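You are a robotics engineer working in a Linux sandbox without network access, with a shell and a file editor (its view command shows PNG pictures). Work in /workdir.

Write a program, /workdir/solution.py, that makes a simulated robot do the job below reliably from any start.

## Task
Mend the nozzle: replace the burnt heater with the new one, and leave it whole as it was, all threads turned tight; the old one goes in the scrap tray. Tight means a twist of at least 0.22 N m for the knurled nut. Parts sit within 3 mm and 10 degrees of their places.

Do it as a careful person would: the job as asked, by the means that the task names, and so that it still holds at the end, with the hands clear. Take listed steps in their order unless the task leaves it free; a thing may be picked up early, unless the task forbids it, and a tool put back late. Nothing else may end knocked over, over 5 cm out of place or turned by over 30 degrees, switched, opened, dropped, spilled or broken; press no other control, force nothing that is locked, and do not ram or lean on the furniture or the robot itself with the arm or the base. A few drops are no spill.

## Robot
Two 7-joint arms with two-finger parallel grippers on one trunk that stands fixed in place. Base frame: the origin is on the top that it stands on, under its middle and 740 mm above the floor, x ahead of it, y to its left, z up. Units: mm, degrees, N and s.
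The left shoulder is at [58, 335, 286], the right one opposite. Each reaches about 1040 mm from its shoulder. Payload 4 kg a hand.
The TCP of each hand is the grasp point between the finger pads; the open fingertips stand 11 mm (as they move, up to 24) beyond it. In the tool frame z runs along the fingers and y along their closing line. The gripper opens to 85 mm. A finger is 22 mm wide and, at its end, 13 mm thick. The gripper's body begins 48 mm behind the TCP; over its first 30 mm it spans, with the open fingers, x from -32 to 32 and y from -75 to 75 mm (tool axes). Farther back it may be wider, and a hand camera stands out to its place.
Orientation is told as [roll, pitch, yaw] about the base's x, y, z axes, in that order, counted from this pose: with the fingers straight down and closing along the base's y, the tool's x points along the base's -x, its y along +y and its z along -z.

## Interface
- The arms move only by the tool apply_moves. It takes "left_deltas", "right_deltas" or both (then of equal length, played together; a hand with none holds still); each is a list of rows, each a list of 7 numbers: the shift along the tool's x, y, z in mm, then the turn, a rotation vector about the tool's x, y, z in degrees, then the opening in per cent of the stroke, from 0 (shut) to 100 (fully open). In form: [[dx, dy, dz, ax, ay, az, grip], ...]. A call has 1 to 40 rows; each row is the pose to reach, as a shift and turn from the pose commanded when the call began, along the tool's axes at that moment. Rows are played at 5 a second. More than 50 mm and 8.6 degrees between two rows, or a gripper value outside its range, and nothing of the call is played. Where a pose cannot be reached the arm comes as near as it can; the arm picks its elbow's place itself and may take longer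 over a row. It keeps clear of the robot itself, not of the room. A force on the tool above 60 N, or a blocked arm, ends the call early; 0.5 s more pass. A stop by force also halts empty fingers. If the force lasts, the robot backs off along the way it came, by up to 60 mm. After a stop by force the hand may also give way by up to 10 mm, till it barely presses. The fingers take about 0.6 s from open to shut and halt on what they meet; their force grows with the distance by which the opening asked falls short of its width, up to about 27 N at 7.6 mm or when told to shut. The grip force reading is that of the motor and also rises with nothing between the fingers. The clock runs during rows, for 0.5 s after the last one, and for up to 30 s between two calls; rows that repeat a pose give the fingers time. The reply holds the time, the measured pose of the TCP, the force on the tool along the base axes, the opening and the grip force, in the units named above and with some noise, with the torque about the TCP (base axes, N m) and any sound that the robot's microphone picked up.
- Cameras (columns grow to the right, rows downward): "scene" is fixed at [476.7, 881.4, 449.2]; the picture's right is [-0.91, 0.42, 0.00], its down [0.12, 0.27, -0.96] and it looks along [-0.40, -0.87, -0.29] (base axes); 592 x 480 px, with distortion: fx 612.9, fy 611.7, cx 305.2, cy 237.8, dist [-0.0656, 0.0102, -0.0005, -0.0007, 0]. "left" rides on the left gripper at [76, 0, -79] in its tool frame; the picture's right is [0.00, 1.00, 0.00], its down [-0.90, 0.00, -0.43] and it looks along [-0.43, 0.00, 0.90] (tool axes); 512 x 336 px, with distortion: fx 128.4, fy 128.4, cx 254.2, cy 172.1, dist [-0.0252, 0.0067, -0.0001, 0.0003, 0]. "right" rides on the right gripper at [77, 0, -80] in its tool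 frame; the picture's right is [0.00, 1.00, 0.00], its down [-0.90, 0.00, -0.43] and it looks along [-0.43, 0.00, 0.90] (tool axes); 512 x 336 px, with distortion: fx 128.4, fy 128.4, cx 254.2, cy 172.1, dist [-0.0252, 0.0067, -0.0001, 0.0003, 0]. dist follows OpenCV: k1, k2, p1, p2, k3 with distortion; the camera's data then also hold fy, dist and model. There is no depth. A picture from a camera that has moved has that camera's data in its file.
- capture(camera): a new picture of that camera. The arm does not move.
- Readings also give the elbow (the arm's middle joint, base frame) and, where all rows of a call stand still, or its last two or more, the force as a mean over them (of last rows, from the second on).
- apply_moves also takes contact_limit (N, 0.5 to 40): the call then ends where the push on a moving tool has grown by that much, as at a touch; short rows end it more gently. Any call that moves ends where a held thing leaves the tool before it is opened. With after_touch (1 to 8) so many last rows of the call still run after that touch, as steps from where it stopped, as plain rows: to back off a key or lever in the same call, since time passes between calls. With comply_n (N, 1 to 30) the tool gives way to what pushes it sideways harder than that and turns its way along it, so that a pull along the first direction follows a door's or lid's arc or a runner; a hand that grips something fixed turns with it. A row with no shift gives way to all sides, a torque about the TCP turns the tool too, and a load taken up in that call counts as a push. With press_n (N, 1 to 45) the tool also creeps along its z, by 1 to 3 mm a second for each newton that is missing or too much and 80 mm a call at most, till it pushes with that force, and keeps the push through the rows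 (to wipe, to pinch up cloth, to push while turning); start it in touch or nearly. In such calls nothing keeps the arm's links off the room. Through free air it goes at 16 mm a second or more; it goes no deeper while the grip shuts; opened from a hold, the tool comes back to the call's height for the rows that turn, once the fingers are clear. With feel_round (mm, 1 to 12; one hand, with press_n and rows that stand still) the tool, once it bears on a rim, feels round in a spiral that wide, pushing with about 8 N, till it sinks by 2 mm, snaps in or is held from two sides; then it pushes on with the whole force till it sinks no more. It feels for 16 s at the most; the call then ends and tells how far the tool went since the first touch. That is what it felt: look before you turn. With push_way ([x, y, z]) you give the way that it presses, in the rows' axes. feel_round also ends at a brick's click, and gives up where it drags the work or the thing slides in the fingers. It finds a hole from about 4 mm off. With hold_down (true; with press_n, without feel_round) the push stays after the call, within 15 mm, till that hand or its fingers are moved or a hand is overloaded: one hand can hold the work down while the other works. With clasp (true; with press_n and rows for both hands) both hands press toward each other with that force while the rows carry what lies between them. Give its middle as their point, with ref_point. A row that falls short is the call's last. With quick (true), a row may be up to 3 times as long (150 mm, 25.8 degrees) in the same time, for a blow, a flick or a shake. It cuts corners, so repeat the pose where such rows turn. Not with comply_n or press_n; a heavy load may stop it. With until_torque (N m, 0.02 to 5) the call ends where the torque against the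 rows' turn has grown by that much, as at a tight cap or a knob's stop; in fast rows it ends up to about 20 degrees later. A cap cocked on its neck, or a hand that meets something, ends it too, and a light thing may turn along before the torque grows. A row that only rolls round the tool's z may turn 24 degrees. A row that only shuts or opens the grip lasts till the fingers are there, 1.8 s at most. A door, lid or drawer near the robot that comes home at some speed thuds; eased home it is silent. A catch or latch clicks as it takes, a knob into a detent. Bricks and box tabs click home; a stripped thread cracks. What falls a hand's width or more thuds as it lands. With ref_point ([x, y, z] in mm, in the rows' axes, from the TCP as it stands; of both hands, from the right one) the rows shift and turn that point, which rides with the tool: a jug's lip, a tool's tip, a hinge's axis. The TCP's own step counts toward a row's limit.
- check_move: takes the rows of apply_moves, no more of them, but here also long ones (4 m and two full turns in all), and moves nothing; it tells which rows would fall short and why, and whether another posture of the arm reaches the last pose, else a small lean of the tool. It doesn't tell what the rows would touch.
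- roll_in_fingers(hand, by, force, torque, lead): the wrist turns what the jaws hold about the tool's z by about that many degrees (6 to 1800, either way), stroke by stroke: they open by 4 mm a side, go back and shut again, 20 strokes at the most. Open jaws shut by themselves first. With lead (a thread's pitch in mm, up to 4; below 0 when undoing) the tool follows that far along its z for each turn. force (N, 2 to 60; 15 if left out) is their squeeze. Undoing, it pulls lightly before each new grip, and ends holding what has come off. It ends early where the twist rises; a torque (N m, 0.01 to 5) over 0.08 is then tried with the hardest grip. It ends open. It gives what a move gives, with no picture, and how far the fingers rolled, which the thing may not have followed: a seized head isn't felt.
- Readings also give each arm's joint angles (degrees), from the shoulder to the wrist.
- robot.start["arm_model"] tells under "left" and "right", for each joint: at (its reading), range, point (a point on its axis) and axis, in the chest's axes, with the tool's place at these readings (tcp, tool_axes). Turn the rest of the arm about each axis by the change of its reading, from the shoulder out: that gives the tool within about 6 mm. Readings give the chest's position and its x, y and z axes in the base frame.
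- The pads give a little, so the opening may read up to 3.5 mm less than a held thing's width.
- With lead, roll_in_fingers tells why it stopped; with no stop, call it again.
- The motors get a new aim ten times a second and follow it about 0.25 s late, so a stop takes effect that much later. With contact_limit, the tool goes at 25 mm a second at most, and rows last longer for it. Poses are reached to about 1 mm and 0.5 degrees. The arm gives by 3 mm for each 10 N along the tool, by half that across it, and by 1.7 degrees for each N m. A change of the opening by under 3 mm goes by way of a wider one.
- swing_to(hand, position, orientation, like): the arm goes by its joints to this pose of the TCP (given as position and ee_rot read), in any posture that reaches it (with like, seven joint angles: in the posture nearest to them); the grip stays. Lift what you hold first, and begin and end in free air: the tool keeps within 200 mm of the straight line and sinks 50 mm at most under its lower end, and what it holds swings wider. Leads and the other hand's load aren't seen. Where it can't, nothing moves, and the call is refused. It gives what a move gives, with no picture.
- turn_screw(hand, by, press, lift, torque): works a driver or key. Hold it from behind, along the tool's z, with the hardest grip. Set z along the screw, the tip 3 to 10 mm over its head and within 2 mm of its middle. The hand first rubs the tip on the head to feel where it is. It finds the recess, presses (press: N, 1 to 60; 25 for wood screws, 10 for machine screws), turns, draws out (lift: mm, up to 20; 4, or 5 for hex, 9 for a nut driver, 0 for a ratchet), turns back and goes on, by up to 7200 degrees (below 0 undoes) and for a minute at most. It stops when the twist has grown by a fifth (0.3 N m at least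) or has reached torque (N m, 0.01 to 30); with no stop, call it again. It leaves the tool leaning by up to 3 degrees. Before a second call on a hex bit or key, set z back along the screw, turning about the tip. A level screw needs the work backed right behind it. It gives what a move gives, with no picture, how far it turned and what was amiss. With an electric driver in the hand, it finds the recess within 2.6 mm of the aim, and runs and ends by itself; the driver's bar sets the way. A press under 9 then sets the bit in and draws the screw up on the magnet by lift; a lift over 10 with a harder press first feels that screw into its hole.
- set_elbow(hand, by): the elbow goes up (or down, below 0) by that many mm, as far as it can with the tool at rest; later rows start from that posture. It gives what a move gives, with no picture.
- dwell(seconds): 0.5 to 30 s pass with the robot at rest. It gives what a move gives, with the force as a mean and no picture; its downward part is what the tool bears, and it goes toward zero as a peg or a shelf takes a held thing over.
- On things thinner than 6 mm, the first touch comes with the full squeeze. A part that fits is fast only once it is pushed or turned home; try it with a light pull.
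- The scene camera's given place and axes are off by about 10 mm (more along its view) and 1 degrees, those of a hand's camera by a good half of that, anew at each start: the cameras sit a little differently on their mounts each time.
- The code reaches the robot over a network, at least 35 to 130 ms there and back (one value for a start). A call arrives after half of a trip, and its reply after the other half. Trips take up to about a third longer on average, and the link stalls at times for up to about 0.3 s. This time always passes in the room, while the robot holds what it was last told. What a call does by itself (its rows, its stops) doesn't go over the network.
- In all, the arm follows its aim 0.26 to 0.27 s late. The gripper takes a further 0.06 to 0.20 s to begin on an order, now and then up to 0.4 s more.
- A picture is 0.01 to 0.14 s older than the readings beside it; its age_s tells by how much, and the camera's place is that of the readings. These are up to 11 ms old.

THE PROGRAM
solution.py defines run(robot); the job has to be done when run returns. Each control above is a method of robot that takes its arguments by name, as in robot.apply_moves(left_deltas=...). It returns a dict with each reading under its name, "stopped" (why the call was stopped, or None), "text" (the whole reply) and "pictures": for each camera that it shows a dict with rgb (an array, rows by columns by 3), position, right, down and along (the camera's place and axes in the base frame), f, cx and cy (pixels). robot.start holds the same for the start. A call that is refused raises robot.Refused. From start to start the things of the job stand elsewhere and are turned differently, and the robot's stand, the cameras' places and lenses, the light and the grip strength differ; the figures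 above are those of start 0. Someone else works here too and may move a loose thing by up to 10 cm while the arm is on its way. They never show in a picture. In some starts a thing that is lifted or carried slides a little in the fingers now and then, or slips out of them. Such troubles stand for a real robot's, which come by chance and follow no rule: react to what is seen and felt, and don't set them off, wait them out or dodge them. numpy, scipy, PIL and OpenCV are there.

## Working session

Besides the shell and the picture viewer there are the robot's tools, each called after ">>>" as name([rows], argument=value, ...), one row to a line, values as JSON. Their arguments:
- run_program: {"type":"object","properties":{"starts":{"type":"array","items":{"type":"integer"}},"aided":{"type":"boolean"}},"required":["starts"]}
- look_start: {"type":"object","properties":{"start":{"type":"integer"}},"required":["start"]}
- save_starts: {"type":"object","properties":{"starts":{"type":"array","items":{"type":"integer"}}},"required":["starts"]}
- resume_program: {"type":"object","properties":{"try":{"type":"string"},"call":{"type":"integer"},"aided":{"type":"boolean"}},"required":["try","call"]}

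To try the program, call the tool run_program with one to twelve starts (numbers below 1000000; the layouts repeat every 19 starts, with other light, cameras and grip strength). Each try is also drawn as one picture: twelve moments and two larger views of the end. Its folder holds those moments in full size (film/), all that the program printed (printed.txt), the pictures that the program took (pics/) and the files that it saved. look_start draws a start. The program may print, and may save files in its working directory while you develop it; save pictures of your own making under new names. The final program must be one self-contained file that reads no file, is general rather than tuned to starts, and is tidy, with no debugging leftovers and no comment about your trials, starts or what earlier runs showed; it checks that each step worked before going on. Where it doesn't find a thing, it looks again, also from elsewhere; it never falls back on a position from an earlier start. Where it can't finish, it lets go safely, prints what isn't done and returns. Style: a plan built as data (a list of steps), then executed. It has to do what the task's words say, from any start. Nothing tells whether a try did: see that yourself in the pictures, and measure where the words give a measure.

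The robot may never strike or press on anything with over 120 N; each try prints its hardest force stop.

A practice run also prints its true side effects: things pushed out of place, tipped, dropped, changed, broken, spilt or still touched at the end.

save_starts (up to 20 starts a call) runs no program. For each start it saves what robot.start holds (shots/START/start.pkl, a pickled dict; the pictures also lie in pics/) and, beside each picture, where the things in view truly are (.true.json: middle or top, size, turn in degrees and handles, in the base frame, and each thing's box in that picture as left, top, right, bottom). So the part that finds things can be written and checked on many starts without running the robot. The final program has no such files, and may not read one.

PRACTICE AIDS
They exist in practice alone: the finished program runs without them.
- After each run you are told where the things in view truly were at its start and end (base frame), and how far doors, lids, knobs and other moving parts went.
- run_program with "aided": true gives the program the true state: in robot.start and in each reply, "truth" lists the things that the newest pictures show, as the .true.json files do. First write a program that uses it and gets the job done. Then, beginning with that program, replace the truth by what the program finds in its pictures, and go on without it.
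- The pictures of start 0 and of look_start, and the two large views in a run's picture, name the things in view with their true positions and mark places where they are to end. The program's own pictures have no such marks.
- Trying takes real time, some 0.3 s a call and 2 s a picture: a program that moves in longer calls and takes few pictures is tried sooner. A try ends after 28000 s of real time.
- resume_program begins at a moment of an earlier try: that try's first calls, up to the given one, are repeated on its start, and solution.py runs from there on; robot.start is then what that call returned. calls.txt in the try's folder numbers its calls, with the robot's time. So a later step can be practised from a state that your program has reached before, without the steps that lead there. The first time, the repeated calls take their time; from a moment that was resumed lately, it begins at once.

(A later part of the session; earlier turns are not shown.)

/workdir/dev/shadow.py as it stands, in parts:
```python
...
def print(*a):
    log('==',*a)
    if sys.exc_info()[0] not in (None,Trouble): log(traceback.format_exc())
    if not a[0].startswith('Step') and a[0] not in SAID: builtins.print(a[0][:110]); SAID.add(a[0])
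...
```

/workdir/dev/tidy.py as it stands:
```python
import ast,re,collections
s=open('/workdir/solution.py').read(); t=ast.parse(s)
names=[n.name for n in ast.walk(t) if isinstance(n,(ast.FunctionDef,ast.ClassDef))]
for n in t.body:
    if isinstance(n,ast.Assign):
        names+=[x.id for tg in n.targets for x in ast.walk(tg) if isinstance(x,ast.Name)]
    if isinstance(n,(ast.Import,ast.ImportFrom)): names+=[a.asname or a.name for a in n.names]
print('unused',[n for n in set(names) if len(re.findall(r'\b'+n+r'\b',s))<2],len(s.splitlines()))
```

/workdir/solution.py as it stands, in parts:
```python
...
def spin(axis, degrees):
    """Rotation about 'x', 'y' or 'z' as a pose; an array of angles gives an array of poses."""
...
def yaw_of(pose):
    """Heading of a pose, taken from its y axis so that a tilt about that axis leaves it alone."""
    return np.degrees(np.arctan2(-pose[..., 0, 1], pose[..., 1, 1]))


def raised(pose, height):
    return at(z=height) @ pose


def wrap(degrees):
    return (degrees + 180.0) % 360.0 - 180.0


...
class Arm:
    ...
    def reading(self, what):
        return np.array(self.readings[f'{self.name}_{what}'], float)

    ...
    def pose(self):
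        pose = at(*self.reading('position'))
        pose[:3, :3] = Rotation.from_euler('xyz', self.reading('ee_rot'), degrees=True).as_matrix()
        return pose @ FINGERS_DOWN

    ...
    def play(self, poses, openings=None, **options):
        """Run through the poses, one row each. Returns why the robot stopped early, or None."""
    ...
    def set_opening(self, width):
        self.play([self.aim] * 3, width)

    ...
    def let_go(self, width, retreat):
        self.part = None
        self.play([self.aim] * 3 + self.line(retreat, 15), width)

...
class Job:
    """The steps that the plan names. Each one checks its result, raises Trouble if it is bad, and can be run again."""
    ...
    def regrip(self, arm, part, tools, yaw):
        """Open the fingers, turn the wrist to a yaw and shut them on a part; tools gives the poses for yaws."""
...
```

View /workdir/runs/060_start274/film.png

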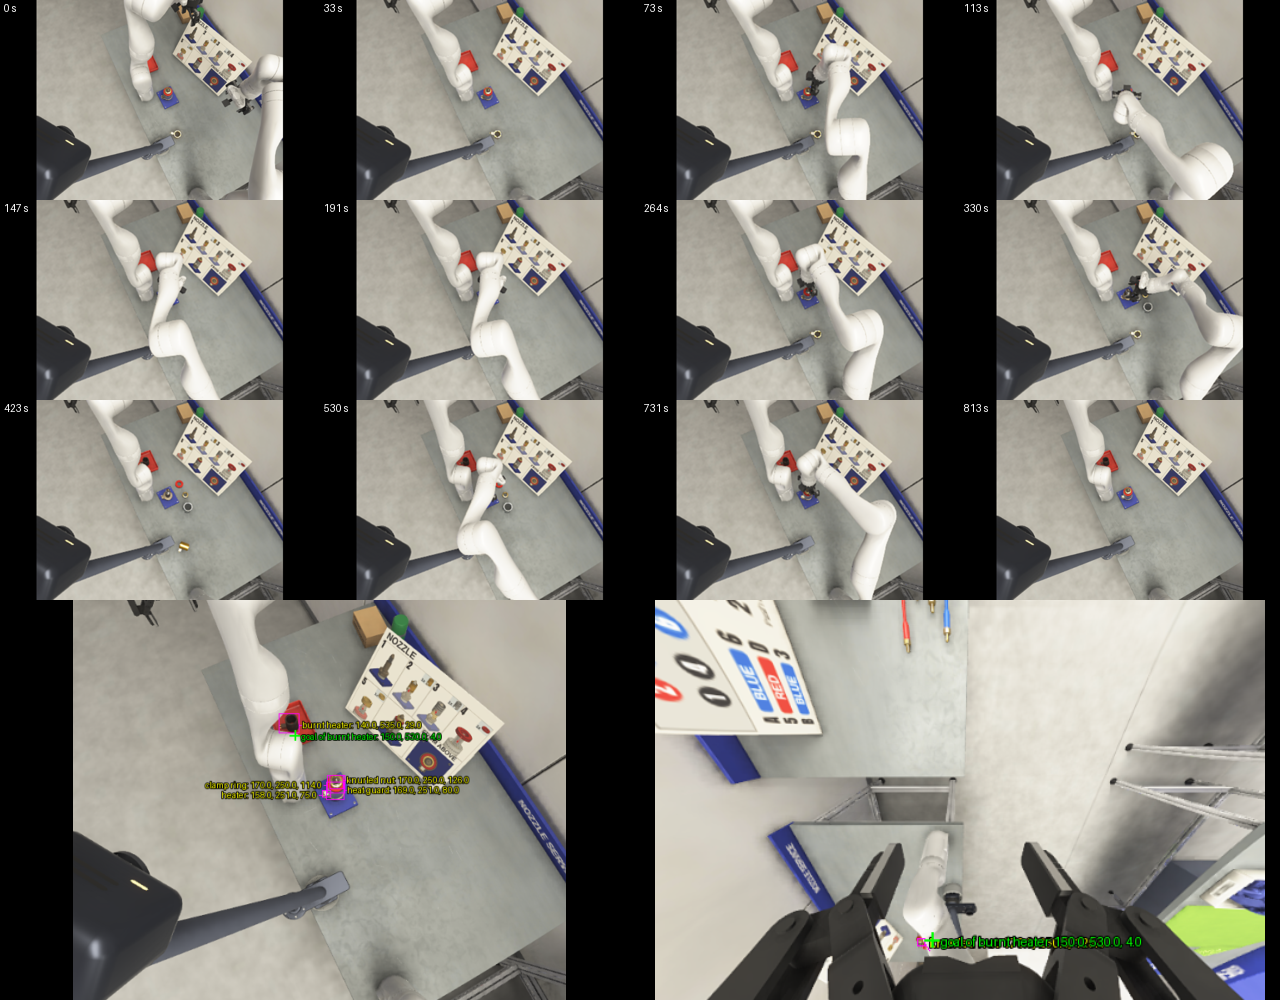

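```bash
cd /workdir && grep -B6 -A8 "arm was blocked" runs/026_start1/log.txt | cut -c1-230 | head -40; python - <<'EOF'
import glob
from PIL import Image,ImageDraw
out=Image.new('RGB',(4*448,294*4))
for j,s in enumerate((269,280)):
    fs=sorted(glob.glob(f'runs/060_start{s}/pics/*.png'))
    fs=fs[-8:] if s==269 else fs[-14::2][:4]+fs[-4:]
    for k,f in enumerate(fs):
        im=Image.open(f).convert('RGB').resize((448,294)); ImageDraw.Draw(im).text((3,3),f'{s} '+f.split('/')[-1],fill=(255,0,255)); out.paste(im,(448*(k%4),294*(2*j+k//4)))
out.save('/tmp/last.png')
EOF
```

```text
== Step 11: put the burnt heater in the scrap tray.
next_move left tray score 17 put [152.1 128.7  63.  120.  -15. ] 0.4s
   #92 apply l t252/302 p[172.5 -152.7 222.5] r[0.3 -15.0 120.1] F[0.7 -0.2 0.2] T0.00 w63.7 q[83 40 18 67 -14 90 -6]  
   #93 apply l t253/302 p[172.5 -152.8 222.1] r[0.3 -15.1 120.0] F[0.16 -0.14 -0.26] T0.03 w63.7 q[83 40 18 66 -14 90 -6]  
   #94 apply l t259/306 p[171.7 -153.0 108.1] r[0.3 -15.1 120.0] F[-0.2 -0.4 0.7] T0.02 w63.0 q[83 47 17 76 -16 74 -4]  
   #95 apply l t260/307 p[171.7 -153.1 108.4] r[0.1 -15.1 120.0] F[0.13 -0.01 0.22] T0.01 w40.9 q[84 47 17 76 -16 74 -4]  
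   #96 apply l t264/311 p[172.2 -154.5 145.3] r[-1.3 -18.4 121.4] F[-1.5 1.3 0.7] T0.08 w23.5 q[82 47 16 68 -14 84 -7] STOP 12: the arm was blocked (hand on something outside) {'stops so far': 1}
== Trouble: the burnt heater did not come up: stopped in row 12 (left hand): the arm was blocked (hand on something outside); the commanded pose is now the measured one.
   #97 apply l t266/312 p[171.9 -154.7 145.5] r[-1.5 -18.6 121.5] F[0.04 0.26 -0.15] T-0.02 w72.3 q[82 48 16 68 -14 85 -7]  {'stops so far': 1}
   #98 apply l t267/313 p[172.5 -155.1 187.4] r[-1.5 -18.6 121.5] F[-0.3 -0.3 -0.5] T-0.04 w72.3 q[82 45 16 64 -13 90 -8]  {'stops so far': 1}
   #99 snap018_left
with_plug False burnt heater FALLEN mid=[-426.8  247.6   20.5] axis=[-0.62, -0.78, -0.0] truth={'name': 'burnt heater', 'centre': [159.0, -150.0, 75.0], 'size': [41.0, 64.0, 50.0], 'yaw': -90.0, 'tilt': 0, 'foot_top_z': [50.0, 100
locate burnt heater lost hand glimpse=[-426.8  247.6   20.5] [0.45, 0.1, 0.29, 0.41] 2.1s
== Trouble: the left arm did not get there: there is no clear way.
with_plug False burnt heater FALLEN mid=[-426.8  247.6   20.5] axis=[-0.62, -0.78, -0.0] truth={'name': 'burnt heater', 'centre': [159.0, -150.0, 75.0], 'size': [41.0, 64.0, 50.0], 'yaw': -90.0, 'tilt': 0, 'foot_top_z': [50.0, 100
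locate burnt heater lost hand glimpse=[-426.8  247.6   20.5] [0.45, 0.1, 0.29, 0.41] 2.1s
```

View /tmp/last.png

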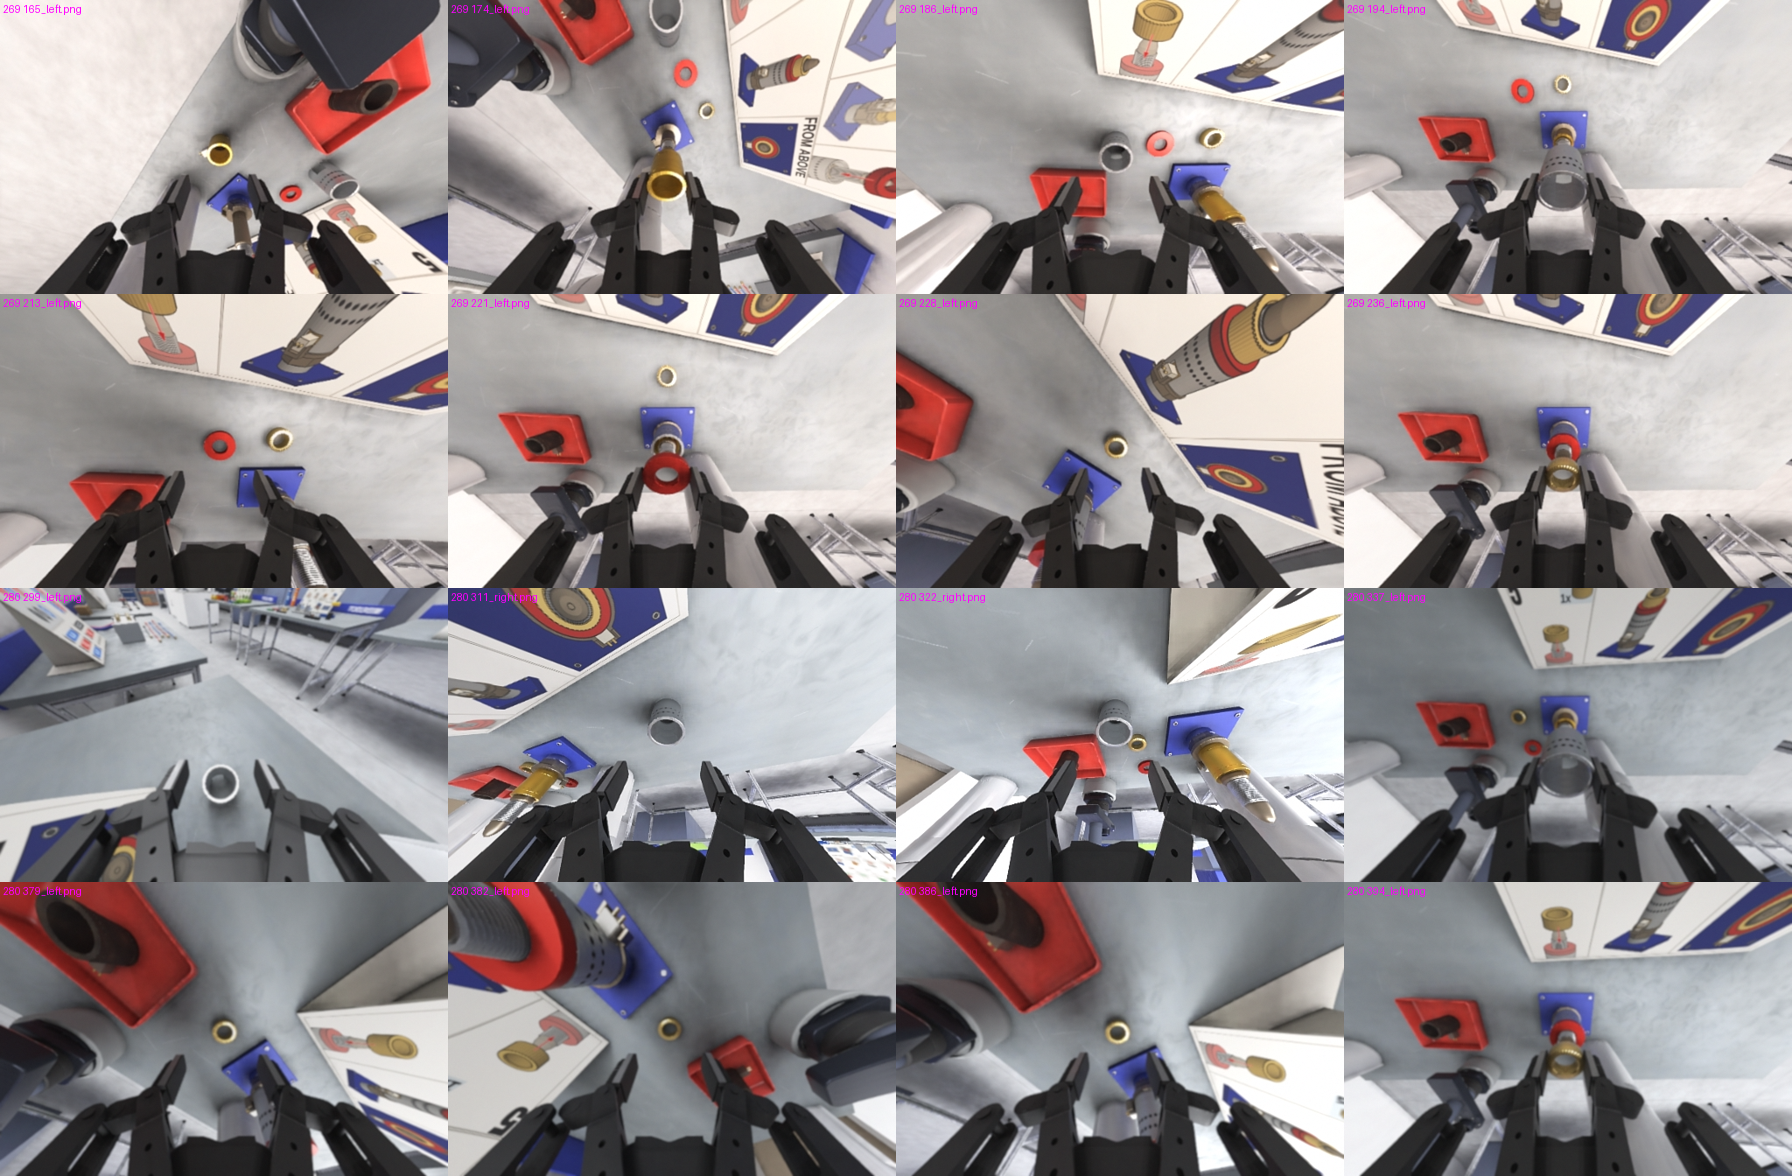

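```bash
cd /workdir && cmp solution.py dev/final_v4.py
```

```text
(no output)
```

>>> run_program(starts=[273,275,276,278,282,284])

```text
start 273: the program ran to its end; ended at 616 s after 247 calls; force stops 0; side effects: none; picture: runs/061_start273/film.png
truly, at the start (base frame, mm): heater middle [219.0, 216.0, 25.0], turned -99.0 degrees; heat guard middle [130.0, 100.0, 80.0], turned 90.0 degrees; clamp ring middle [130.0, 100.0, 115.0], turned 90.0 degrees; knurled nut middle [130.0, 100.0, 126.0], turned 90.0 degrees; burnt heater middle [142.0, 100.0, 75.0], turned 90.0 degrees; scrap tray top [150.0, -180.0, 4.0], turned 87.0 degrees; scrap tray middle [150.0, -180.0, 15.0], turned 87.0 degrees
truly, at the end (base frame, mm): heater middle [142.0, 100.0, 75.0], turned 89.0 degrees; heat guard middle [130.0, 102.0, 80.0], turned 90.0 degrees; clamp ring middle [130.0, 99.0, 114.0], turned 94.0 degrees; knurled nut middle [130.0, 100.0, 126.0], turned 50.0 degrees; burnt heater middle [161.0, -181.0, 29.0], turned 89.0 degrees; scrap tray top [150.0, -180.0, 4.0], turned 87.0 degrees
Step 1: look round the bench.
Step 2: find the nozzle.
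Step 3: look at it from above.
Step 4: find the leaflet.
Step 5: measure the nozzle.
Step 6: find the scrap tray.
Step 7: find the new heater.
Step 8: unscrew the nut and set it aside.
Step 9: set the clamp ring aside.
Trouble: the ring did not come up: stopped in row 6 (right hand): the held thing left the tool; the commanded pose is now the measured one.
Step 10: set the heat guard aside.
Step 11: put the burnt heater in the scrap tray.
Step 12: fit the new heater.
Trouble: the fingers missed the new heater.
Trouble: the new heater did not come up: stopped in row 7 (right hand): the held thing left the tool; the commanded pose is now the measured one.
Step 13: refit the heat guard.
Step 14: refit the clamp ring.
Step 15: screw the nut on tight.
Step 16: take the hands away.
The nozzle is mended.

start 275: the program ran to its end; ended at 726 s after 282 calls; force stops 0; side effects: none; picture: runs/061_start275/film.png
truly, at the start (base frame, mm): heater middle [72.0, 104.0, 25.0], turned 134.0 degrees; heat guard middle [170.0, 250.0, 80.0], turned -90.0 degrees; clamp ring middle [170.0, 250.0, 115.0], turned -90.0 degrees; knurled nut middle [170.0, 250.0, 126.0], turned -90.0 degrees; burnt heater middle [158.0, 250.0, 75.0], turned -90.0 degrees; scrap tray top [150.0, 530.0, 4.0], turned -93.0 degrees; leaflet middle [410.0, 283.0, 133.0], turned -89.0 degrees; resin remover can middle [595.0, 630.0, 91.0], turned -78.0 degrees; scrap tray middle [150.0, 530.0, 15.0], turned -93.0 degrees
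truly, at the end (base frame, mm): heater middle [158.0, 251.0, 75.0], turned -91.0 degrees; heat guard middle [170.0, 250.0, 80.0], turned -88.0 degrees; clamp ring middle [169.0, 250.0, 114.0], turned -81.0 degrees; knurled nut middle [170.0, 250.0, 126.0], turned 12.0 degrees; burnt heater middle [140.0, 536.0, 29.0], turned -110.0 degrees; scrap tray top [150.0, 530.0, 4.0], turned -93.0 degrees
Step 1: look round the bench.
Step 2: find the nozzle.
Step 3: look at it from above.
Step 4: find the leaflet.
Step 5: measure the nozzle.
Step 6: find the scrap tray.
Step 7: find the new heater.
Step 8: unscrew the nut and set it aside.
Step 9: set the clamp ring aside.
Trouble: the ring did not come up: stopped in row 6 (right hand): the held thing left the tool; the commanded pose is now the measured one.
Step 10: set the heat guard aside.
Step 11: put the burnt heater in the scrap tray.
Step 12: fit the new heater.
Step 13: refit the heat guard.
Step 14: refit the clamp ring.
Step 15: screw the nut on tight.
Step 16: take the hands away.
The nozzle is mended.

start 276: the program ran to its end; ended at 575 s after 234 calls; force stops 0; side effects: none; picture: runs/061_start276/film.png
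truly, at the start (base frame, mm): heater middle [178.0, 289.0, 25.0], turned -127.0 degrees; heat guard middle [80.0, 100.0, 80.0], turned 90.0 degrees; clamp ring middle [80.0, 100.0, 115.0], turned 90.0 degrees; knurled nut middle [80.0, 100.0, 126.0], turned 90.0 degrees; burnt heater middle [92.0, 100.0, 75.0], turned 90.0 degrees; scrap tray top [100.0, -180.0, 4.0], turned 87.0 degrees
truly, at the end (base frame, mm): heater middle [92.0, 100.0, 75.0], turned 88.0 degrees; heat guard middle [80.0, 102.0, 80.0], turned 90.0 degrees; clamp ring middle [80.0, 99.0, 114.0], turned 90.0 degrees; knurled nut middle [80.0, 100.0, 126.0], turned 76.0 degrees; burnt heater middle [110.0, -181.0, 29.0], turned 90.0 degrees; scrap tray top [100.0, -180.0, 4.0], turned 87.0 degrees
Step 1: look round the bench.
Step 2: find the nozzle.
Step 3: look at it from above.
Step 4: find the leaflet.
Step 5: measure the nozzle.
Step 6: find the scrap tray.
Step 7: find the new heater.
Step 8: unscrew the nut and set it aside.
Step 9: set the clamp ring aside.
Step 10: set the heat guard aside.
Trouble: there is no clear way on for the guard.
Step 11: put the burnt heater in the scrap tray.
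Step 12: fit the new heater.
Trouble: the fingers missed the new heater.
Step 13: refit the heat guard.
Step 14: refit the clamp ring.
Step 15: screw the nut on tight.
Step 16: take the hands away.
The nozzle is mended.

start 278: the program ran to its end; ended at 588 s after 227 calls; force stops 0; side effects: none; picture: runs/061_start278/film.png
truly, at the start (base frame, mm): heater middle [202.0, 128.0, 25.0], turned 153.0 degrees; heat guard middle [80.0, 150.0, 80.0], turned 90.0 degrees; clamp ring middle [80.0, 150.0, 115.0], turned 90.0 degrees; knurled nut middle [80.0, 150.0, 126.0], turned 90.0 degrees; burnt heater middle [92.0, 150.0, 75.0], turned 90.0 degrees; scrap tray top [100.0, -130.0, 4.0], turned 87.0 degrees
truly, at the end (base frame, mm): heater middle [92.0, 150.0, 75.0], turned 88.0 degrees; heat guard middle [79.0, 151.0, 80.0], turned 91.0 degrees; clamp ring middle [80.0, 149.0, 114.0], turned 91.0 degrees; knurled nut middle [80.0, 150.0, 126.0], turned -55.0 degrees; burnt heater middle [112.0, -131.0, 29.0], turned 90.0 degrees; scrap tray top [100.0, -130.0, 4.0], turned 87.0 degrees
Step 1: look round the bench.
Step 2: find the nozzle.
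Step 3: look at it from above.
Step 4: find the leaflet.
Step 5: measure the nozzle.
Step 6: find the scrap tray.
Step 7: find the new heater.
Step 8: unscrew the nut and set it aside.
Step 9: set the clamp ring aside.
Step 10: set the heat guard aside.
Step 11: put the burnt heater in the scrap tray.
Step 12: fit the new heater.
Step 13: refit the heat guard.
Trouble: the fingers missed the guard.
Step 14: refit the clamp ring.
Step 15: screw the nut on tight.
Step 16: take the hands away.
The nozzle is mended.

start 282: the program ran to its end; ended at 651 s after 239 calls; force stops 0; side effects: none; picture: runs/061_start282/film.png
truly, at the start (base frame, mm): heater middle [173.0, 166.0, 25.0], turned -7.0 degrees; heat guard middle [30.0, 100.0, 80.0], turned 90.0 degrees; clamp ring middle [30.0, 100.0, 115.0], turned 90.0 degrees; knurled nut middle [30.0, 100.0, 126.0], turned 90.0 degrees; burnt heater middle [42.0, 100.0, 75.0], turned 90.0 degrees; scrap tray top [50.0, -180.0, 4.0], turned 87.0 degrees
truly, at the end (base frame, mm): heater middle [42.0, 100.0, 75.0], turned 88.0 degrees; heat guard middle [30.0, 101.0, 80.0], turned 90.0 degrees; clamp ring middle [31.0, 100.0, 114.0], turned 89.0 degrees; knurled nut middle [30.0, 100.0, 126.0], turned -86.0 degrees; burnt heater middle [59.0, -181.0, 29.0], turned 101.0 degrees; scrap tray top [50.0, -180.0, 4.0], turned 87.0 degrees
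Step 1: look round the bench.
Step 2: find the nozzle.
Step 3: look at it from above.
Step 4: find the leaflet.
Step 5: measure the nozzle.
Step 6: find the scrap tray.
Step 7: find the new heater.
Step 8: unscrew the nut and set it aside.
Step 9: set the clamp ring aside.
Step 10: set the heat guard aside.
Step 11: put the burnt heater in the scrap tray.
Step 12: fit the new heater.
Trouble: the fingers missed the new heater.
Step 13: refit the heat guard.
Trouble: there is no clear way on for the guard.
Trouble: there is no clear way on for the guard.
Trouble: there is no clear way on for the guard.
Trouble: there is no clear way on for the guard.
Trouble: the right arm cannot get out of the way.
Step 14: refit the clamp ring.
Step 15: screw the nut on tight.
Step 16: take the hands away.
The nozzle is mended.

start 284: the program ran to its end; ended at 591 s after 227 calls; force stops 0; side effects: none; picture: runs/061_start284/film.png
truly, at the start (base frame, mm): heater middle [354.0, 26.0, 25.0], turned 2.0 degrees; heat guard middle [230.0, -250.0, 80.0], turned 90.0 degrees; clamp ring middle [230.0, -250.0, 115.0], turned 90.0 degrees; knurled nut middle [230.0, -250.0, 126.0], turned 90.0 degrees; burnt heater middle [242.0, -250.0, 75.0], turned 90.0 degrees; scrap tray top [250.0, -530.0, 4.0], turned 87.0 degrees; scrap tray middle [250.0, -530.0, 15.0], turned 87.0 degrees
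truly, at the end (base frame, mm): heater middle [242.0, -250.0, 75.0], turned 88.0 degrees; heat guard middle [229.0, -249.0, 80.0], turned 91.0 degrees; clamp ring middle [229.0, -251.0, 114.0], turned 90.0 degrees; knurled nut middle [230.0, -250.0, 126.0], turned 124.0 degrees; burnt heater middle [260.0, -518.0, 29.0], turned 60.0 degrees; scrap tray top [250.0, -530.0, 4.0], turned 87.0 degrees; resin remover can middle [-195.0, -630.0, 91.0], turned 102.0 degrees
Step 1: look round the bench.
Step 2: find the nozzle.
Step 3: look at it from above.
Step 4: find the leaflet.
Step 5: measure the nozzle.
Step 6: find the scrap tray.
Step 7: find the new heater.
Step 8: unscrew the nut and set it aside.
Step 9: set the clamp ring aside.
Step 10: set the heat guard aside.
Step 11: put the burnt heater in the scrap tray.
Step 12: fit the new heater.
Step 13: refit the heat guard.
Step 14: refit the clamp ring.
Step 15: screw the nut on tight.
Trouble: the nut did not come up: None.
Step 16: take the hands away.
The nozzle is mended.
```

```bash
cd /workdir; ls runs/056_start261 runs/056_start261/film; for r in 056_start261 060_start280 060_start268 060_start269 060_start274 060_start277 060_start279 061_start273 061_start275 061_start276 061_start278 061_start282 061_start284; do echo -n "$r: "; tail -16 runs/$r/calls.txt | awk '{if (NR>1) printf "%.1f%s ", $2-p, ($4=="apply_moves"?"":"c"); p=$2} END{print ""}'; done; cat dev/tq.py; grep -h "pull\|TQ" runs/045_start23[0-5]/log.txt | head -40 | cut -c1-170
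```

```text
runs/056_start261:
calls.txt
film
film.png
pics
printed.txt
solution.py

runs/056_start261/film:
00_0s.png
01_46s.png
02_77s.png
03_137s.png
04_208s.png
05_265s.png
06_374s.png
07_489s.png
08_642s.png
09_877s.png
10_974s.png
11_1110s.png
056_start261: 2.1 5.0 6.1 4.2 4.9 3.4 6.1 2.7 3.7 2.8 3.2 2.1 0.2c 8.7 6.4 
060_start280: 2.1 4.7 5.1 4.1 5.2 3.4 1.5 3.1 8.2 3.2 1.0 2.1 0.2c 8.6 6.7 
060_start268: 2.0 4.1 4.9 4.0 4.9 3.4 6.0 2.8 5.4 3.2 1.0 2.1 0.1c 8.6 6.4 
060_start269: 2.1 3.9 5.0 4.3 6.1 3.6 5.0 3.0 10.0 3.4 5.9 2.2 0.2c 8.8 6.4 
060_start274: 2.0 3.4 5.0 4.3 4.8 3.0 6.1 3.6 4.4 2.9 1.0 3.3 0.1c 8.5 5.8 
060_start277: 3.1 5.4 7.8 6.0 3.3 3.1 7.7 3.1 1.0 2.6 1.1 2.4 0.1c 8.5 3.2 
060_start279: 2.8 4.5 4.8 4.7 6.0 3.4 2.7 3.2 1.1 2.6 1.7 2.2 0.1c 8.7 4.7 
061_start273: 3.0 5.4 7.8 5.3 3.3 2.7 4.7 2.9 4.6 3.1 1.0 2.3 0.1c 8.6 2.4 
061_start275: 2.1 3.9 5.0 4.1 5.1 3.5 4.8 3.2 9.3 3.6 1.0 2.2 0.3c 8.7 5.5 
061_start276: 3.0 5.2 7.8 5.4 3.5 2.8 3.8 2.8 7.7 3.4 1.0 2.3 0.1c 8.6 2.6 
061_start278: 3.2 5.1 8.6 5.5 1.2 2.8 3.7 2.9 3.1 2.9 3.3 2.4 0.1c 8.8 3.8 
061_start282: 5.3 7.8 5.2 3.1 3.0 7.8 3.1 1.1 2.7 1.8 2.2 0.2c 8.6 2.8 2.7c 
061_start284: 5.4 8.2 5.5 4.4 3.4 1.2 2.7 1.2 2.8 1.3 2.2 0.9 0.1c 8.9 5.6 

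_st=Job.stroke
def stroke(s,start,turns,until=None):
    u=s.undone; r=_st(s,start,turns,until)
    if until and (r or until>0.4):
        s.eyes.look_afresh(s.bench.worker.name); log('TQ   until',until,'turned %.0f'%(s.undone-u),bool(r),'w',s.bench.worker.width,'f',s.bench.worker.reading('finger_force'),'nut',SPY.truth['knurled nut']['yaw'])
    return r
Job.stroke=stroke
TQ   until 0.3 turned -35 True w 36.0 f 35.2 nut -116.0
TQ   until 0.5 turned -16 True w 35.8 f 36.0 nut -124.0
TQ   until 0.5 turned -15 True w 36.1 f 36.0 nut -124.0
TQ   until 0.3 turned -1 True w 36.8 f 35.7 nut -124.0
TQ   until 0.3 turned -37 True w 35.7 f 27.5 nut -118.0
TQ   until 0.5 turned -14 True w 36.0 f 26.0 nut -123.0
TQ   until 0.5 turned -14 True w 35.6 f 25.3 nut -123.0
TQ   until 0.3 turned -0 True w 36.7 f 27.9 nut -123.0
TQ   until 0.3 turned -8 True w 36.1 f 34.6 nut 79.0
TQ   until 0.5 turned -13 True w 35.9 f 32.7 nut 72.0
TQ   until 0.5 turned -14 True w 35.9 f 31.3 nut 72.0
TQ   until 0.3 turned -1 True w 36.9 f 34.6 nut 72.0
TQ   until 0.3 turned -1 True w 36.1 f 28.3 nut 127.0
TQ   until 0.5 turned -38 False w 36.1 f 28.4 nut 118.0
TQ   until 0.5 turned -8 True w 35.5 f 29.0 nut 118.0
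TQ   until 0.3 turned -8 True w 36.1 f 26.6 nut 118.0
```

View /workdir/runs/061_start282/film.png

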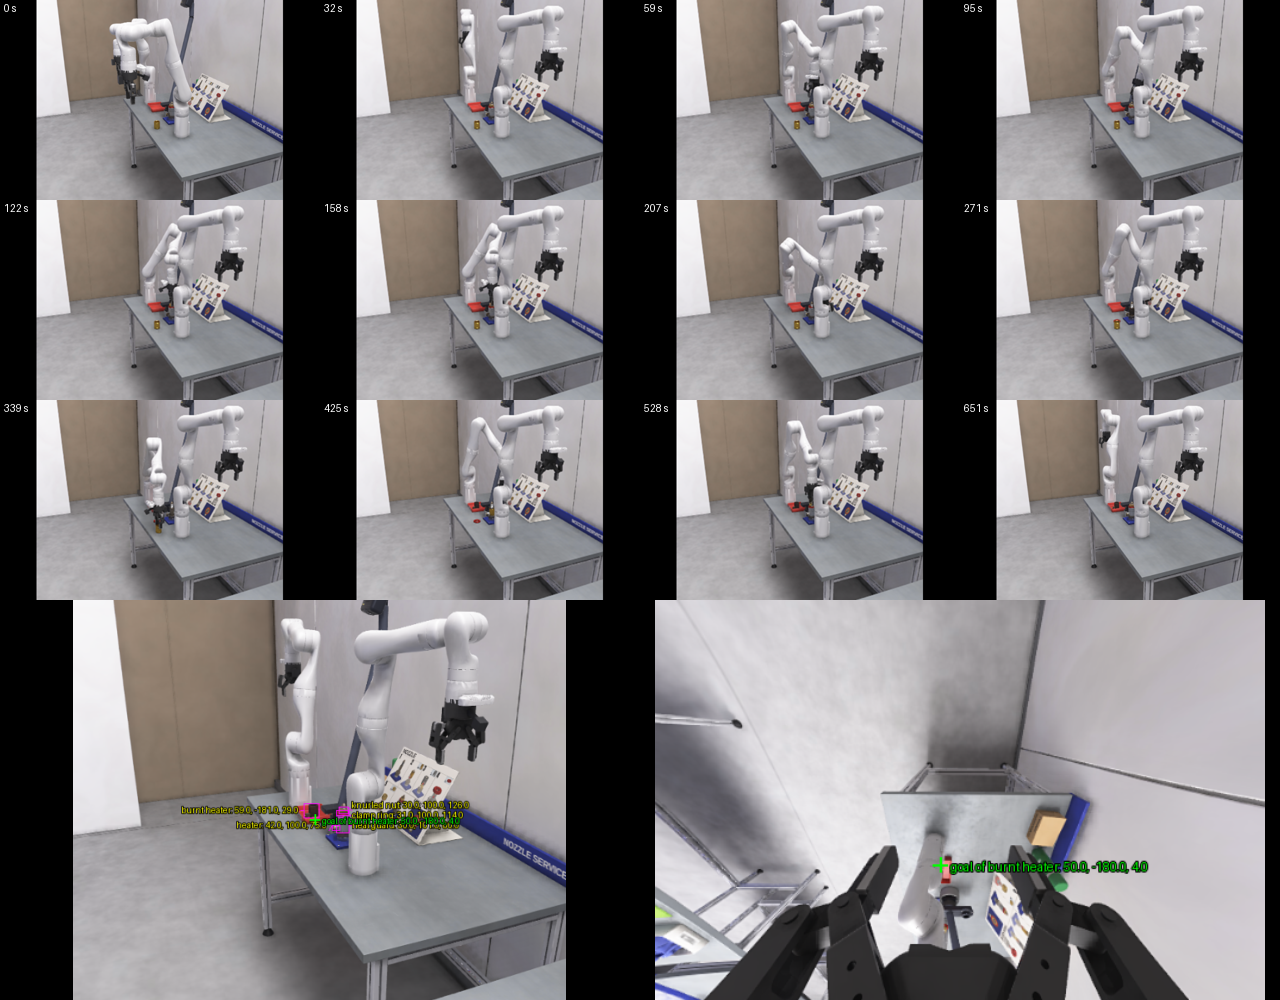

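```bash
cd /workdir && tail -9 runs/061_start284/calls.txt; tail -8 runs/056_start261/calls.txt; cat > dev/p12.py <<'EOF'

def run(robot):
    J=Job(robot); a=min(J.arms,key=lambda a:a.pose[2,3])
    def yaw():
        return [t['yaw'] for t in robot.capture(camera=a.name).get('truth',[]) if t['name']=='knurled nut']
    a.set_opening(52); t0=float(a.reading('wrist_torque')[2]); a.aim=a.pose
    print(a.name,'open torque',t0,'nut',yaw())
    base=a.aim; a.play([base]*4,0); y0=yaw_of(a.pose)
    for d in (0,.4,.8,1.2,1.6,2,2.5,3,4,5,7,9,12):
        p=base@spin('z',d); a.play([p]*3)
        print('cmd',d,'hand %.1f'%wrap(yaw_of(a.pose)-y0),'torque %.2f'%(a.reading('wrist_torque')[2]-t0),'nut',yaw())
    a.let_go(59,raised(a.aim,45))
EOF
cat src/*.py dev/p12.py > solution.py
```

```text
219 567.7 s apply_moves
220 568.9 s apply_moves
221 571.7 s apply_moves
222 573.0 s apply_moves
223 575.2 s apply_moves
224 576.1 s apply_moves
225 576.2 s check_move
226 585.1 s apply_moves
227 590.7 s apply_moves
533 1083.2 s apply_moves
534 1086.9 s apply_moves
535 1089.7 s apply_moves
536 1092.9 s apply_moves
537 1095.0 s apply_moves
538 1095.2 s check_move
539 1103.9 s apply_moves
540 1110.3 s apply_moves
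```

>>> resume_program(try="061_start284", call=222, aided=true)

```text
start 284: the program ran to its end; ended at 619 s after 30 calls; force stops 0; side effects: none; picture: runs/062_start284/film.png
truly, at the start (base frame, mm): heater middle [354.0, 26.0, 25.0], turned 2.0 degrees; heat guard middle [230.0, -250.0, 80.0], turned 90.0 degrees; clamp ring middle [230.0, -250.0, 115.0], turned 90.0 degrees; knurled nut middle [230.0, -250.0, 126.0], turned 90.0 degrees; burnt heater middle [242.0, -250.0, 75.0], turned 90.0 degrees; scrap tray top [250.0, -530.0, 4.0], turned 87.0 degrees; scrap tray middle [250.0, -530.0, 15.0], turned 87.0 degrees
truly, at the end (base frame, mm): heater middle [242.0, -250.0, 75.0], turned 88.0 degrees; heat guard middle [230.0, -249.0, 80.0], turned 90.0 degrees; clamp ring middle [230.0, -250.0, 115.0], turned 84.0 degrees; knurled nut middle [230.0, -130.0, 8.0], turned 125.0 degrees; burnt heater middle [259.0, -518.0, 29.0], turned 61.0 degrees; scrap tray top [250.0, -530.0, 4.0], turned 87.0 degrees; scrap tray middle [250.0, -530.0, 15.0], turned 87.0 degrees; leaflet middle [-125.0, -344.0, 133.0], turned 82.0 degrees; resin remover can middle [-195.0, -630.0, 91.0], turned 102.0 degrees
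left open torque 0.03 nut [125.0]
cmd 0 hand 0.0 torque -0.04 nut [125.0]
cmd 0.4 hand -0.5 torque -0.07 nut [125.0]
cmd 0.8 hand -1.0 torque 0.00 nut [125.0]
cmd 1.2 hand -1.0 torque -0.02 nut [125.0]
cmd 1.6 hand -1.5 torque -0.04 nut [125.0]
cmd 2 hand -2.0 torque -0.02 nut [125.0]
cmd 2.5 hand -2.5 torque -0.03 nut [125.0]
cmd 3 hand -3.0 torque 0.02 nut [125.0]
cmd 4 hand -4.0 torque -0.05 nut [125.0]
cmd 5 hand -5.0 torque -0.04 nut [125.0]
cmd 7 hand -6.8 torque -0.02 nut [125.0]
cmd 9 hand -9.0 torque -0.03 nut [125.0]
cmd 12 hand -12.0 torque -0.01 nut [125.0]
```

>>> resume_program(try="056_start261", call=536, aided=true)

```text
start 261: the program ran to its end; ended at 1134 s after 30 calls; force stops 0; side effects: none; picture: runs/063_start261/film.png
truly, at the start (base frame, mm): heater middle [135.0, -548.0, 25.0], turned -22.0 degrees; heat guard middle [170.0, -250.0, 80.0], turned -90.0 degrees; clamp ring middle [170.0, -250.0, 115.0], turned -90.0 degrees; knurled nut middle [170.0, -250.0, 126.0], turned -90.0 degrees; burnt heater middle [158.0, -250.0, 75.0], turned -90.0 degrees; scrap tray top [150.0, 30.0, 4.0], turned -93.0 degrees; resin remover can middle [595.0, 130.0, 91.0], turned -78.0 degrees; leaflet middle [383.0, -387.0, 133.0], turned -87.0 degrees; small spares carton middle [580.0, 270.0, 28.0], turned -97.0 degrees
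truly, at the end (base frame, mm): heater middle [159.0, -250.0, 75.0], turned -92.0 degrees; heat guard middle [170.0, -251.0, 80.0], turned -90.0 degrees; clamp ring middle [170.0, -250.0, 115.0], turned -95.0 degrees; burnt heater middle [138.0, 32.0, 29.0], turned -91.0 degrees; leaflet middle [383.0, -387.0, 133.0], turned -87.0 degrees; scrap tray middle [150.0, 30.0, 15.0], turned -93.0 degrees
left open torque 0.03 nut [-57.0]
cmd 0 hand 0.0 torque -0.07 nut [-57.0]
cmd 0.4 hand -0.5 torque -0.02 nut [-57.0]
cmd 0.8 hand -1.0 torque -0.03 nut [-57.0]
cmd 1.2 hand -1.0 torque -0.02 nut [-57.0]
cmd 1.6 hand -1.5 torque -0.01 nut [-57.0]
cmd 2 hand -2.0 torque -0.02 nut [-57.0]
cmd 2.5 hand -2.5 torque -0.04 nut [-57.0]
cmd 3 hand -3.0 torque -0.02 nut [-57.0]
cmd 4 hand -4.0 torque -0.03 nut [-57.0]
cmd 5 hand -5.0 torque -0.02 nut [-57.0]
cmd 7 hand -7.0 torque -0.02 nut [-57.0]
cmd 9 hand -9.0 torque -0.02 nut [-57.0]
cmd 12 hand -12.1 torque -0.05 nut []
```

```bash
cd /workdir && cp dev/final_v4.py solution.py
```

```text
(no output)
```

```bash
cd /workdir; cat > dev/p13.py <<'EOF'

_pt=Job.pull_tight
def pull_tight(J,last):
    ok=_pt(J,last)
    if ok:
        a=J.bench.worker
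        def yaw():
            return [t['yaw'] for t in a.robot.capture(camera=a.name).get('truth',[]) if t['name']=='knurled nut']
        a.set_opening(52); t0=float(a.reading('wrist_torque')[2]); out=[f'PROBE nut {yaw()}']
        J.regrip(a,J.nut,J.on_nut,last-10); base=a.aim; y0=yaw_of(a.pose)
        for d in (0,.5,1,1.5,2,2.5,3,4,5,7,9,12):
            a.play([base@spin('z',d)]*3)
            out.append('%.1f:%.2f:%s'%(wrap(yaw_of(a.pose)-y0),a.reading('wrist_torque')[2]-t0,yaw()))
        print(' '.join(out))
    return ok
Job.pull_tight=pull_tight
EOF
cat src/*.py dev/p13.py > solution.py
```

```text
(no output)
```

>>> run_program(starts=[299,303], aided=true)

```text
start 299: the program ran to its end; ended at 918 s after 362 calls; force stops 0; side effects: none; picture: runs/064_start299/film.png
truly, at the start (base frame, mm): heater middle [135.0, -548.0, 25.0], turned -22.0 degrees; heat guard middle [170.0, -250.0, 80.0], turned -90.0 degrees; clamp ring middle [170.0, -250.0, 115.0], turned -90.0 degrees; knurled nut middle [170.0, -250.0, 126.0], turned -90.0 degrees; burnt heater middle [158.0, -250.0, 75.0], turned -90.0 degrees; scrap tray top [150.0, 30.0, 4.0], turned -93.0 degrees; leaflet middle [383.0, -386.0, 133.0], turned -87.0 degrees
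truly, at the end (base frame, mm): heater middle [158.0, -249.0, 75.0], turned -91.0 degrees; heat guard middle [170.0, -250.0, 80.0], turned -88.0 degrees; clamp ring middle [170.0, -250.0, 114.0], turned -106.0 degrees; knurled nut middle [170.0, -250.0, 126.0], turned -51.0 degrees; burnt heater middle [138.0, 29.0, 29.0], turned -90.0 degrees; scrap tray top [150.0, 30.0, 4.0], turned -93.0 degrees
Step 1: look round the bench.
Step 2: find the nozzle.
Step 3: look at it from above.
Step 4: find the leaflet.
Step 5: measure the nozzle.
Step 6: find the scrap tray.
Step 7: find the new heater.
Step 8: unscrew the nut and set it aside.
Step 9: set the clamp ring aside.
Step 10: set the heat guard aside.
Step 11: put the burnt heater in the scrap tray.
Step 12: fit the new heater.
Trouble: the new heater is not where it was.
Step 13: refit the heat guard.
Step 14: refit the clamp ring.
Step 15: screw the nut on tight.
PROBE nut [-50.0] 0.1:0.17:[-50.0] -0.1:0.28:[-50.0] -0.6:0.25:[-50.0] -1.1:0.22:[-50.0] -1.6:0.35:[-50.0] -2.2:0.29:[-50.0] -2.9:0.17:[-50.0] -3.5:0.30:[-51.0] -4.5:0.32:[-51.0] -6.3:0.25:[-51.0] -8.6:0.18:[-51.0] -11.6:0.22:[-51.0]
Step 16: take the hands away.
The nozzle is mended.

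start 303: the program ran to its end; ended at 599 s after 243 calls; force stops 0; side effects: none; picture: runs/064_start303/film.png
truly, at the start (base frame, mm): heater middle [354.0, 26.0, 25.0], turned 2.0 degrees; heat guard middle [230.0, -250.0, 80.0], turned 90.0 degrees; clamp ring middle [230.0, -250.0, 115.0], turned 90.0 degrees; knurled nut middle [230.0, -250.0, 126.0], turned 90.0 degrees; burnt heater middle [242.0, -250.0, 75.0], turned 90.0 degrees; scrap tray top [250.0, -530.0, 4.0], turned 87.0 degrees; scrap tray middle [250.0, -530.0, 15.0], turned 87.0 degrees
truly, at the end (base frame, mm): heater middle [242.0, -250.0, 75.0], turned 88.0 degrees; heat guard middle [230.0, -249.0, 80.0], turned 90.0 degrees; clamp ring middle [230.0, -250.0, 114.0], turned 90.0 degrees; knurled nut middle [230.0, -250.0, 126.0], turned 107.0 degrees; burnt heater middle [258.0, -517.0, 29.0], turned 63.0 degrees; scrap tray top [250.0, -530.0, 4.0], turned 87.0 degrees; resin remover can middle [-195.0, -630.0, 91.0], turned 102.0 degrees
Step 1: look round the bench.
Step 2: find the nozzle.
Step 3: look at it from above.
Step 4: find the leaflet.
Step 5: measure the nozzle.
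Step 6: find the scrap tray.
Step 7: find the new heater.
Step 8: unscrew the nut and set it aside.
Step 9: set the clamp ring aside.
Step 10: set the heat guard aside.
Step 11: put the burnt heater in the scrap tray.
Step 12: fit the new heater.
Step 13: refit the heat guard.
Step 14: refit the clamp ring.
Step 15: screw the nut on tight.
PROBE nut [110.0] -0.2:-0.30:[110.0] -0.5:-0.31:[110.0] -0.9:0.00:[110.0] -1.3:-0.17:[110.0] -2.1:-0.13:[110.0] -2.3:-0.04:[110.0] -2.6:-0.23:[110.0] -3.4:0.11:[110.0] -4.2:-0.01:[110.0] -5.8:0.29:[110.0] -7.8:0.48:[109.0] -10.7:0.60:[107.0]
Step 16: take the hands away.
The nozzle is mended.
```

```bash
cd /workdir && cp dev/final_v4.py solution.py
```

```text
(no output)
```

```bash
cd /workdir && cmp solution.py dev/final_v4.py && echo "solution.py is final_v4"; for s in 299 303; do echo -n "$s: "; grep -v check_move runs/064_start$s/calls.txt | tail -44 | head -18 | awk '{if (NR>1) printf "%.1f%s ", $2-p, ($4=="apply_moves"?"":"c"); p=$2} END{print ""}'; done; grep -nE "truth|pickle|open\(|PROBE|start [0-9]|run [0-9]" solution.py; python dev/tidy.py
```

```text
solution.py is final_v4
299: 2.0 3.7 2.0 4.4 5.1 4.0 6.0 3.7 8.6 3.2 1.6 2.5 1.0 1.4 0.1c 2.8 1.2 
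303: 3.1 6.0 3.0 6.3 7.8 6.5 2.6 2.8 4.8 2.9 3.7 2.8 3.7 1.4 0.1c 2.8 1.2 
unused [] 1735
```

>>> run_program(starts=[285,289])

```text
start 285: the program ran to its end; ended at 554 s after 215 calls; force stops 0; side effects: none; picture: runs/065_start285/film.png
truly, at the start (base frame, mm): heater middle [176.0, 265.0, 25.0], turned -102.0 degrees; heat guard middle [80.0, 100.0, 80.0], turned 90.0 degrees; clamp ring middle [80.0, 100.0, 115.0], turned 90.0 degrees; knurled nut middle [80.0, 100.0, 126.0], turned 90.0 degrees; burnt heater middle [92.0, 100.0, 75.0], turned 90.0 degrees; scrap tray top [100.0, -180.0, 4.0], turned 87.0 degrees
truly, at the end (base frame, mm): heater middle [92.0, 100.0, 75.0], turned 88.0 degrees; heat guard middle [79.0, 102.0, 80.0], turned 90.0 degrees; clamp ring middle [79.0, 100.0, 114.0], turned 89.0 degrees; knurled nut middle [80.0, 100.0, 126.0], turned 51.0 degrees; burnt heater middle [112.0, -180.0, 29.0], turned 92.0 degrees; scrap tray top [100.0, -180.0, 4.0], turned 87.0 degrees
Step 1: look round the bench.
Step 2: find the nozzle.
Step 3: look at it from above.
Step 4: find the leaflet.
Step 5: measure the nozzle.
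Step 6: find the scrap tray.
Step 7: find the new heater.
Step 8: unscrew the nut and set it aside.
Step 9: set the clamp ring aside.
Step 10: set the heat guard aside.
Step 11: put the burnt heater in the scrap tray.
Step 12: fit the new heater.
Step 13: refit the heat guard.
Step 14: refit the clamp ring.
Step 15: screw the nut on tight.
Step 16: take the hands away.
The nozzle is mended.

start 289: the program ran to its end; ended at 596 s after 219 calls; force stops 0; side effects: none; picture: runs/065_start289/film.png
truly, at the start (base frame, mm): heater middle [33.0, -206.0, 25.0], turned 161.0 degrees; heat guard middle [170.0, -150.0, 80.0], turned -90.0 degrees; clamp ring middle [170.0, -150.0, 115.0], turned -90.0 degrees; knurled nut middle [170.0, -150.0, 126.0], turned -90.0 degrees; burnt heater middle [158.0, -150.0, 75.0], turned -90.0 degrees; scrap tray top [150.0, 130.0, 4.0], turned -93.0 degrees; leaflet middle [397.0, -192.0, 133.0], turned -93.0 degrees; resin remover can middle [595.0, 230.0, 91.0], turned -78.0 degrees
truly, at the end (base frame, mm): heater middle [158.0, -150.0, 75.0], turned -92.0 degrees; heat guard middle [169.0, -152.0, 80.0], turned -90.0 degrees; clamp ring middle [169.0, -149.0, 114.0], turned -86.0 degrees; knurled nut middle [170.0, -150.0, 126.0], turned 94.0 degrees; burnt heater middle [137.0, 131.0, 29.0], turned -90.0 degrees; scrap tray top [150.0, 130.0, 4.0], turned -93.0 degrees
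Step 1: look round the bench.
Step 2: find the nozzle.
Step 3: look at it from above.
Step 4: find the leaflet.
Step 5: measure the nozzle.
Step 6: find the scrap tray.
Step 7: find the new heater.
Step 8: unscrew the nut and set it aside.
Step 9: set the clamp ring aside.
Step 10: set the heat guard aside.
Step 11: put the burnt heater in the scrap tray.
Step 12: fit the new heater.
Step 13: refit the heat guard.
Step 14: refit the clamp ring.
Step 15: screw the nut on tight.
Step 16: take the hands away.
The nozzle is mended.
```

```bash
cd /workdir && cmp solution.py dev/final_v4.py && cmp solution.py runs/065_start289/solution.py && echo "final file in place"; for d in runs/060_* runs/061_* runs/065_*; do echo "$d: $(grep -cE 'left the tool|slipped out|did not come up' $d/printed.txt) slips/failed lifts, $(grep -c 'missed' $d/printed.txt) misses, $(tail -1 $d/printed.txt)"; done
```

```text
final file in place
runs/060_start268: 2 slips/failed lifts, 1 misses, The nozzle is mended.
runs/060_start269: 0 slips/failed lifts, 0 misses, The nozzle is mended.
runs/060_start274: 2 slips/failed lifts, 0 misses, The nozzle is mended.
runs/060_start277: 0 slips/failed lifts, 1 misses, The nozzle is mended.
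runs/060_start279: 0 slips/failed lifts, 1 misses, The nozzle is mended.
runs/060_start280: 3 slips/failed lifts, 0 misses, The nozzle is mended.
runs/061_start273: 2 slips/failed lifts, 1 misses, The nozzle is mended.
runs/061_start275: 1 slips/failed lifts, 0 misses, The nozzle is mended.
runs/061_start276: 0 slips/failed lifts, 1 misses, The nozzle is mended.
runs/061_start278: 0 slips/failed lifts, 1 misses, The nozzle is mended.
runs/061_start282: 0 slips/failed lifts, 1 misses, The nozzle is mended.
runs/061_start284: 1 slips/failed lifts, 0 misses, The nozzle is mended.
runs/065_start285: 0 slips/failed lifts, 0 misses, The nozzle is mended.
runs/065_start289: 0 slips/failed lifts, 0 misses, The nozzle is mended.
```

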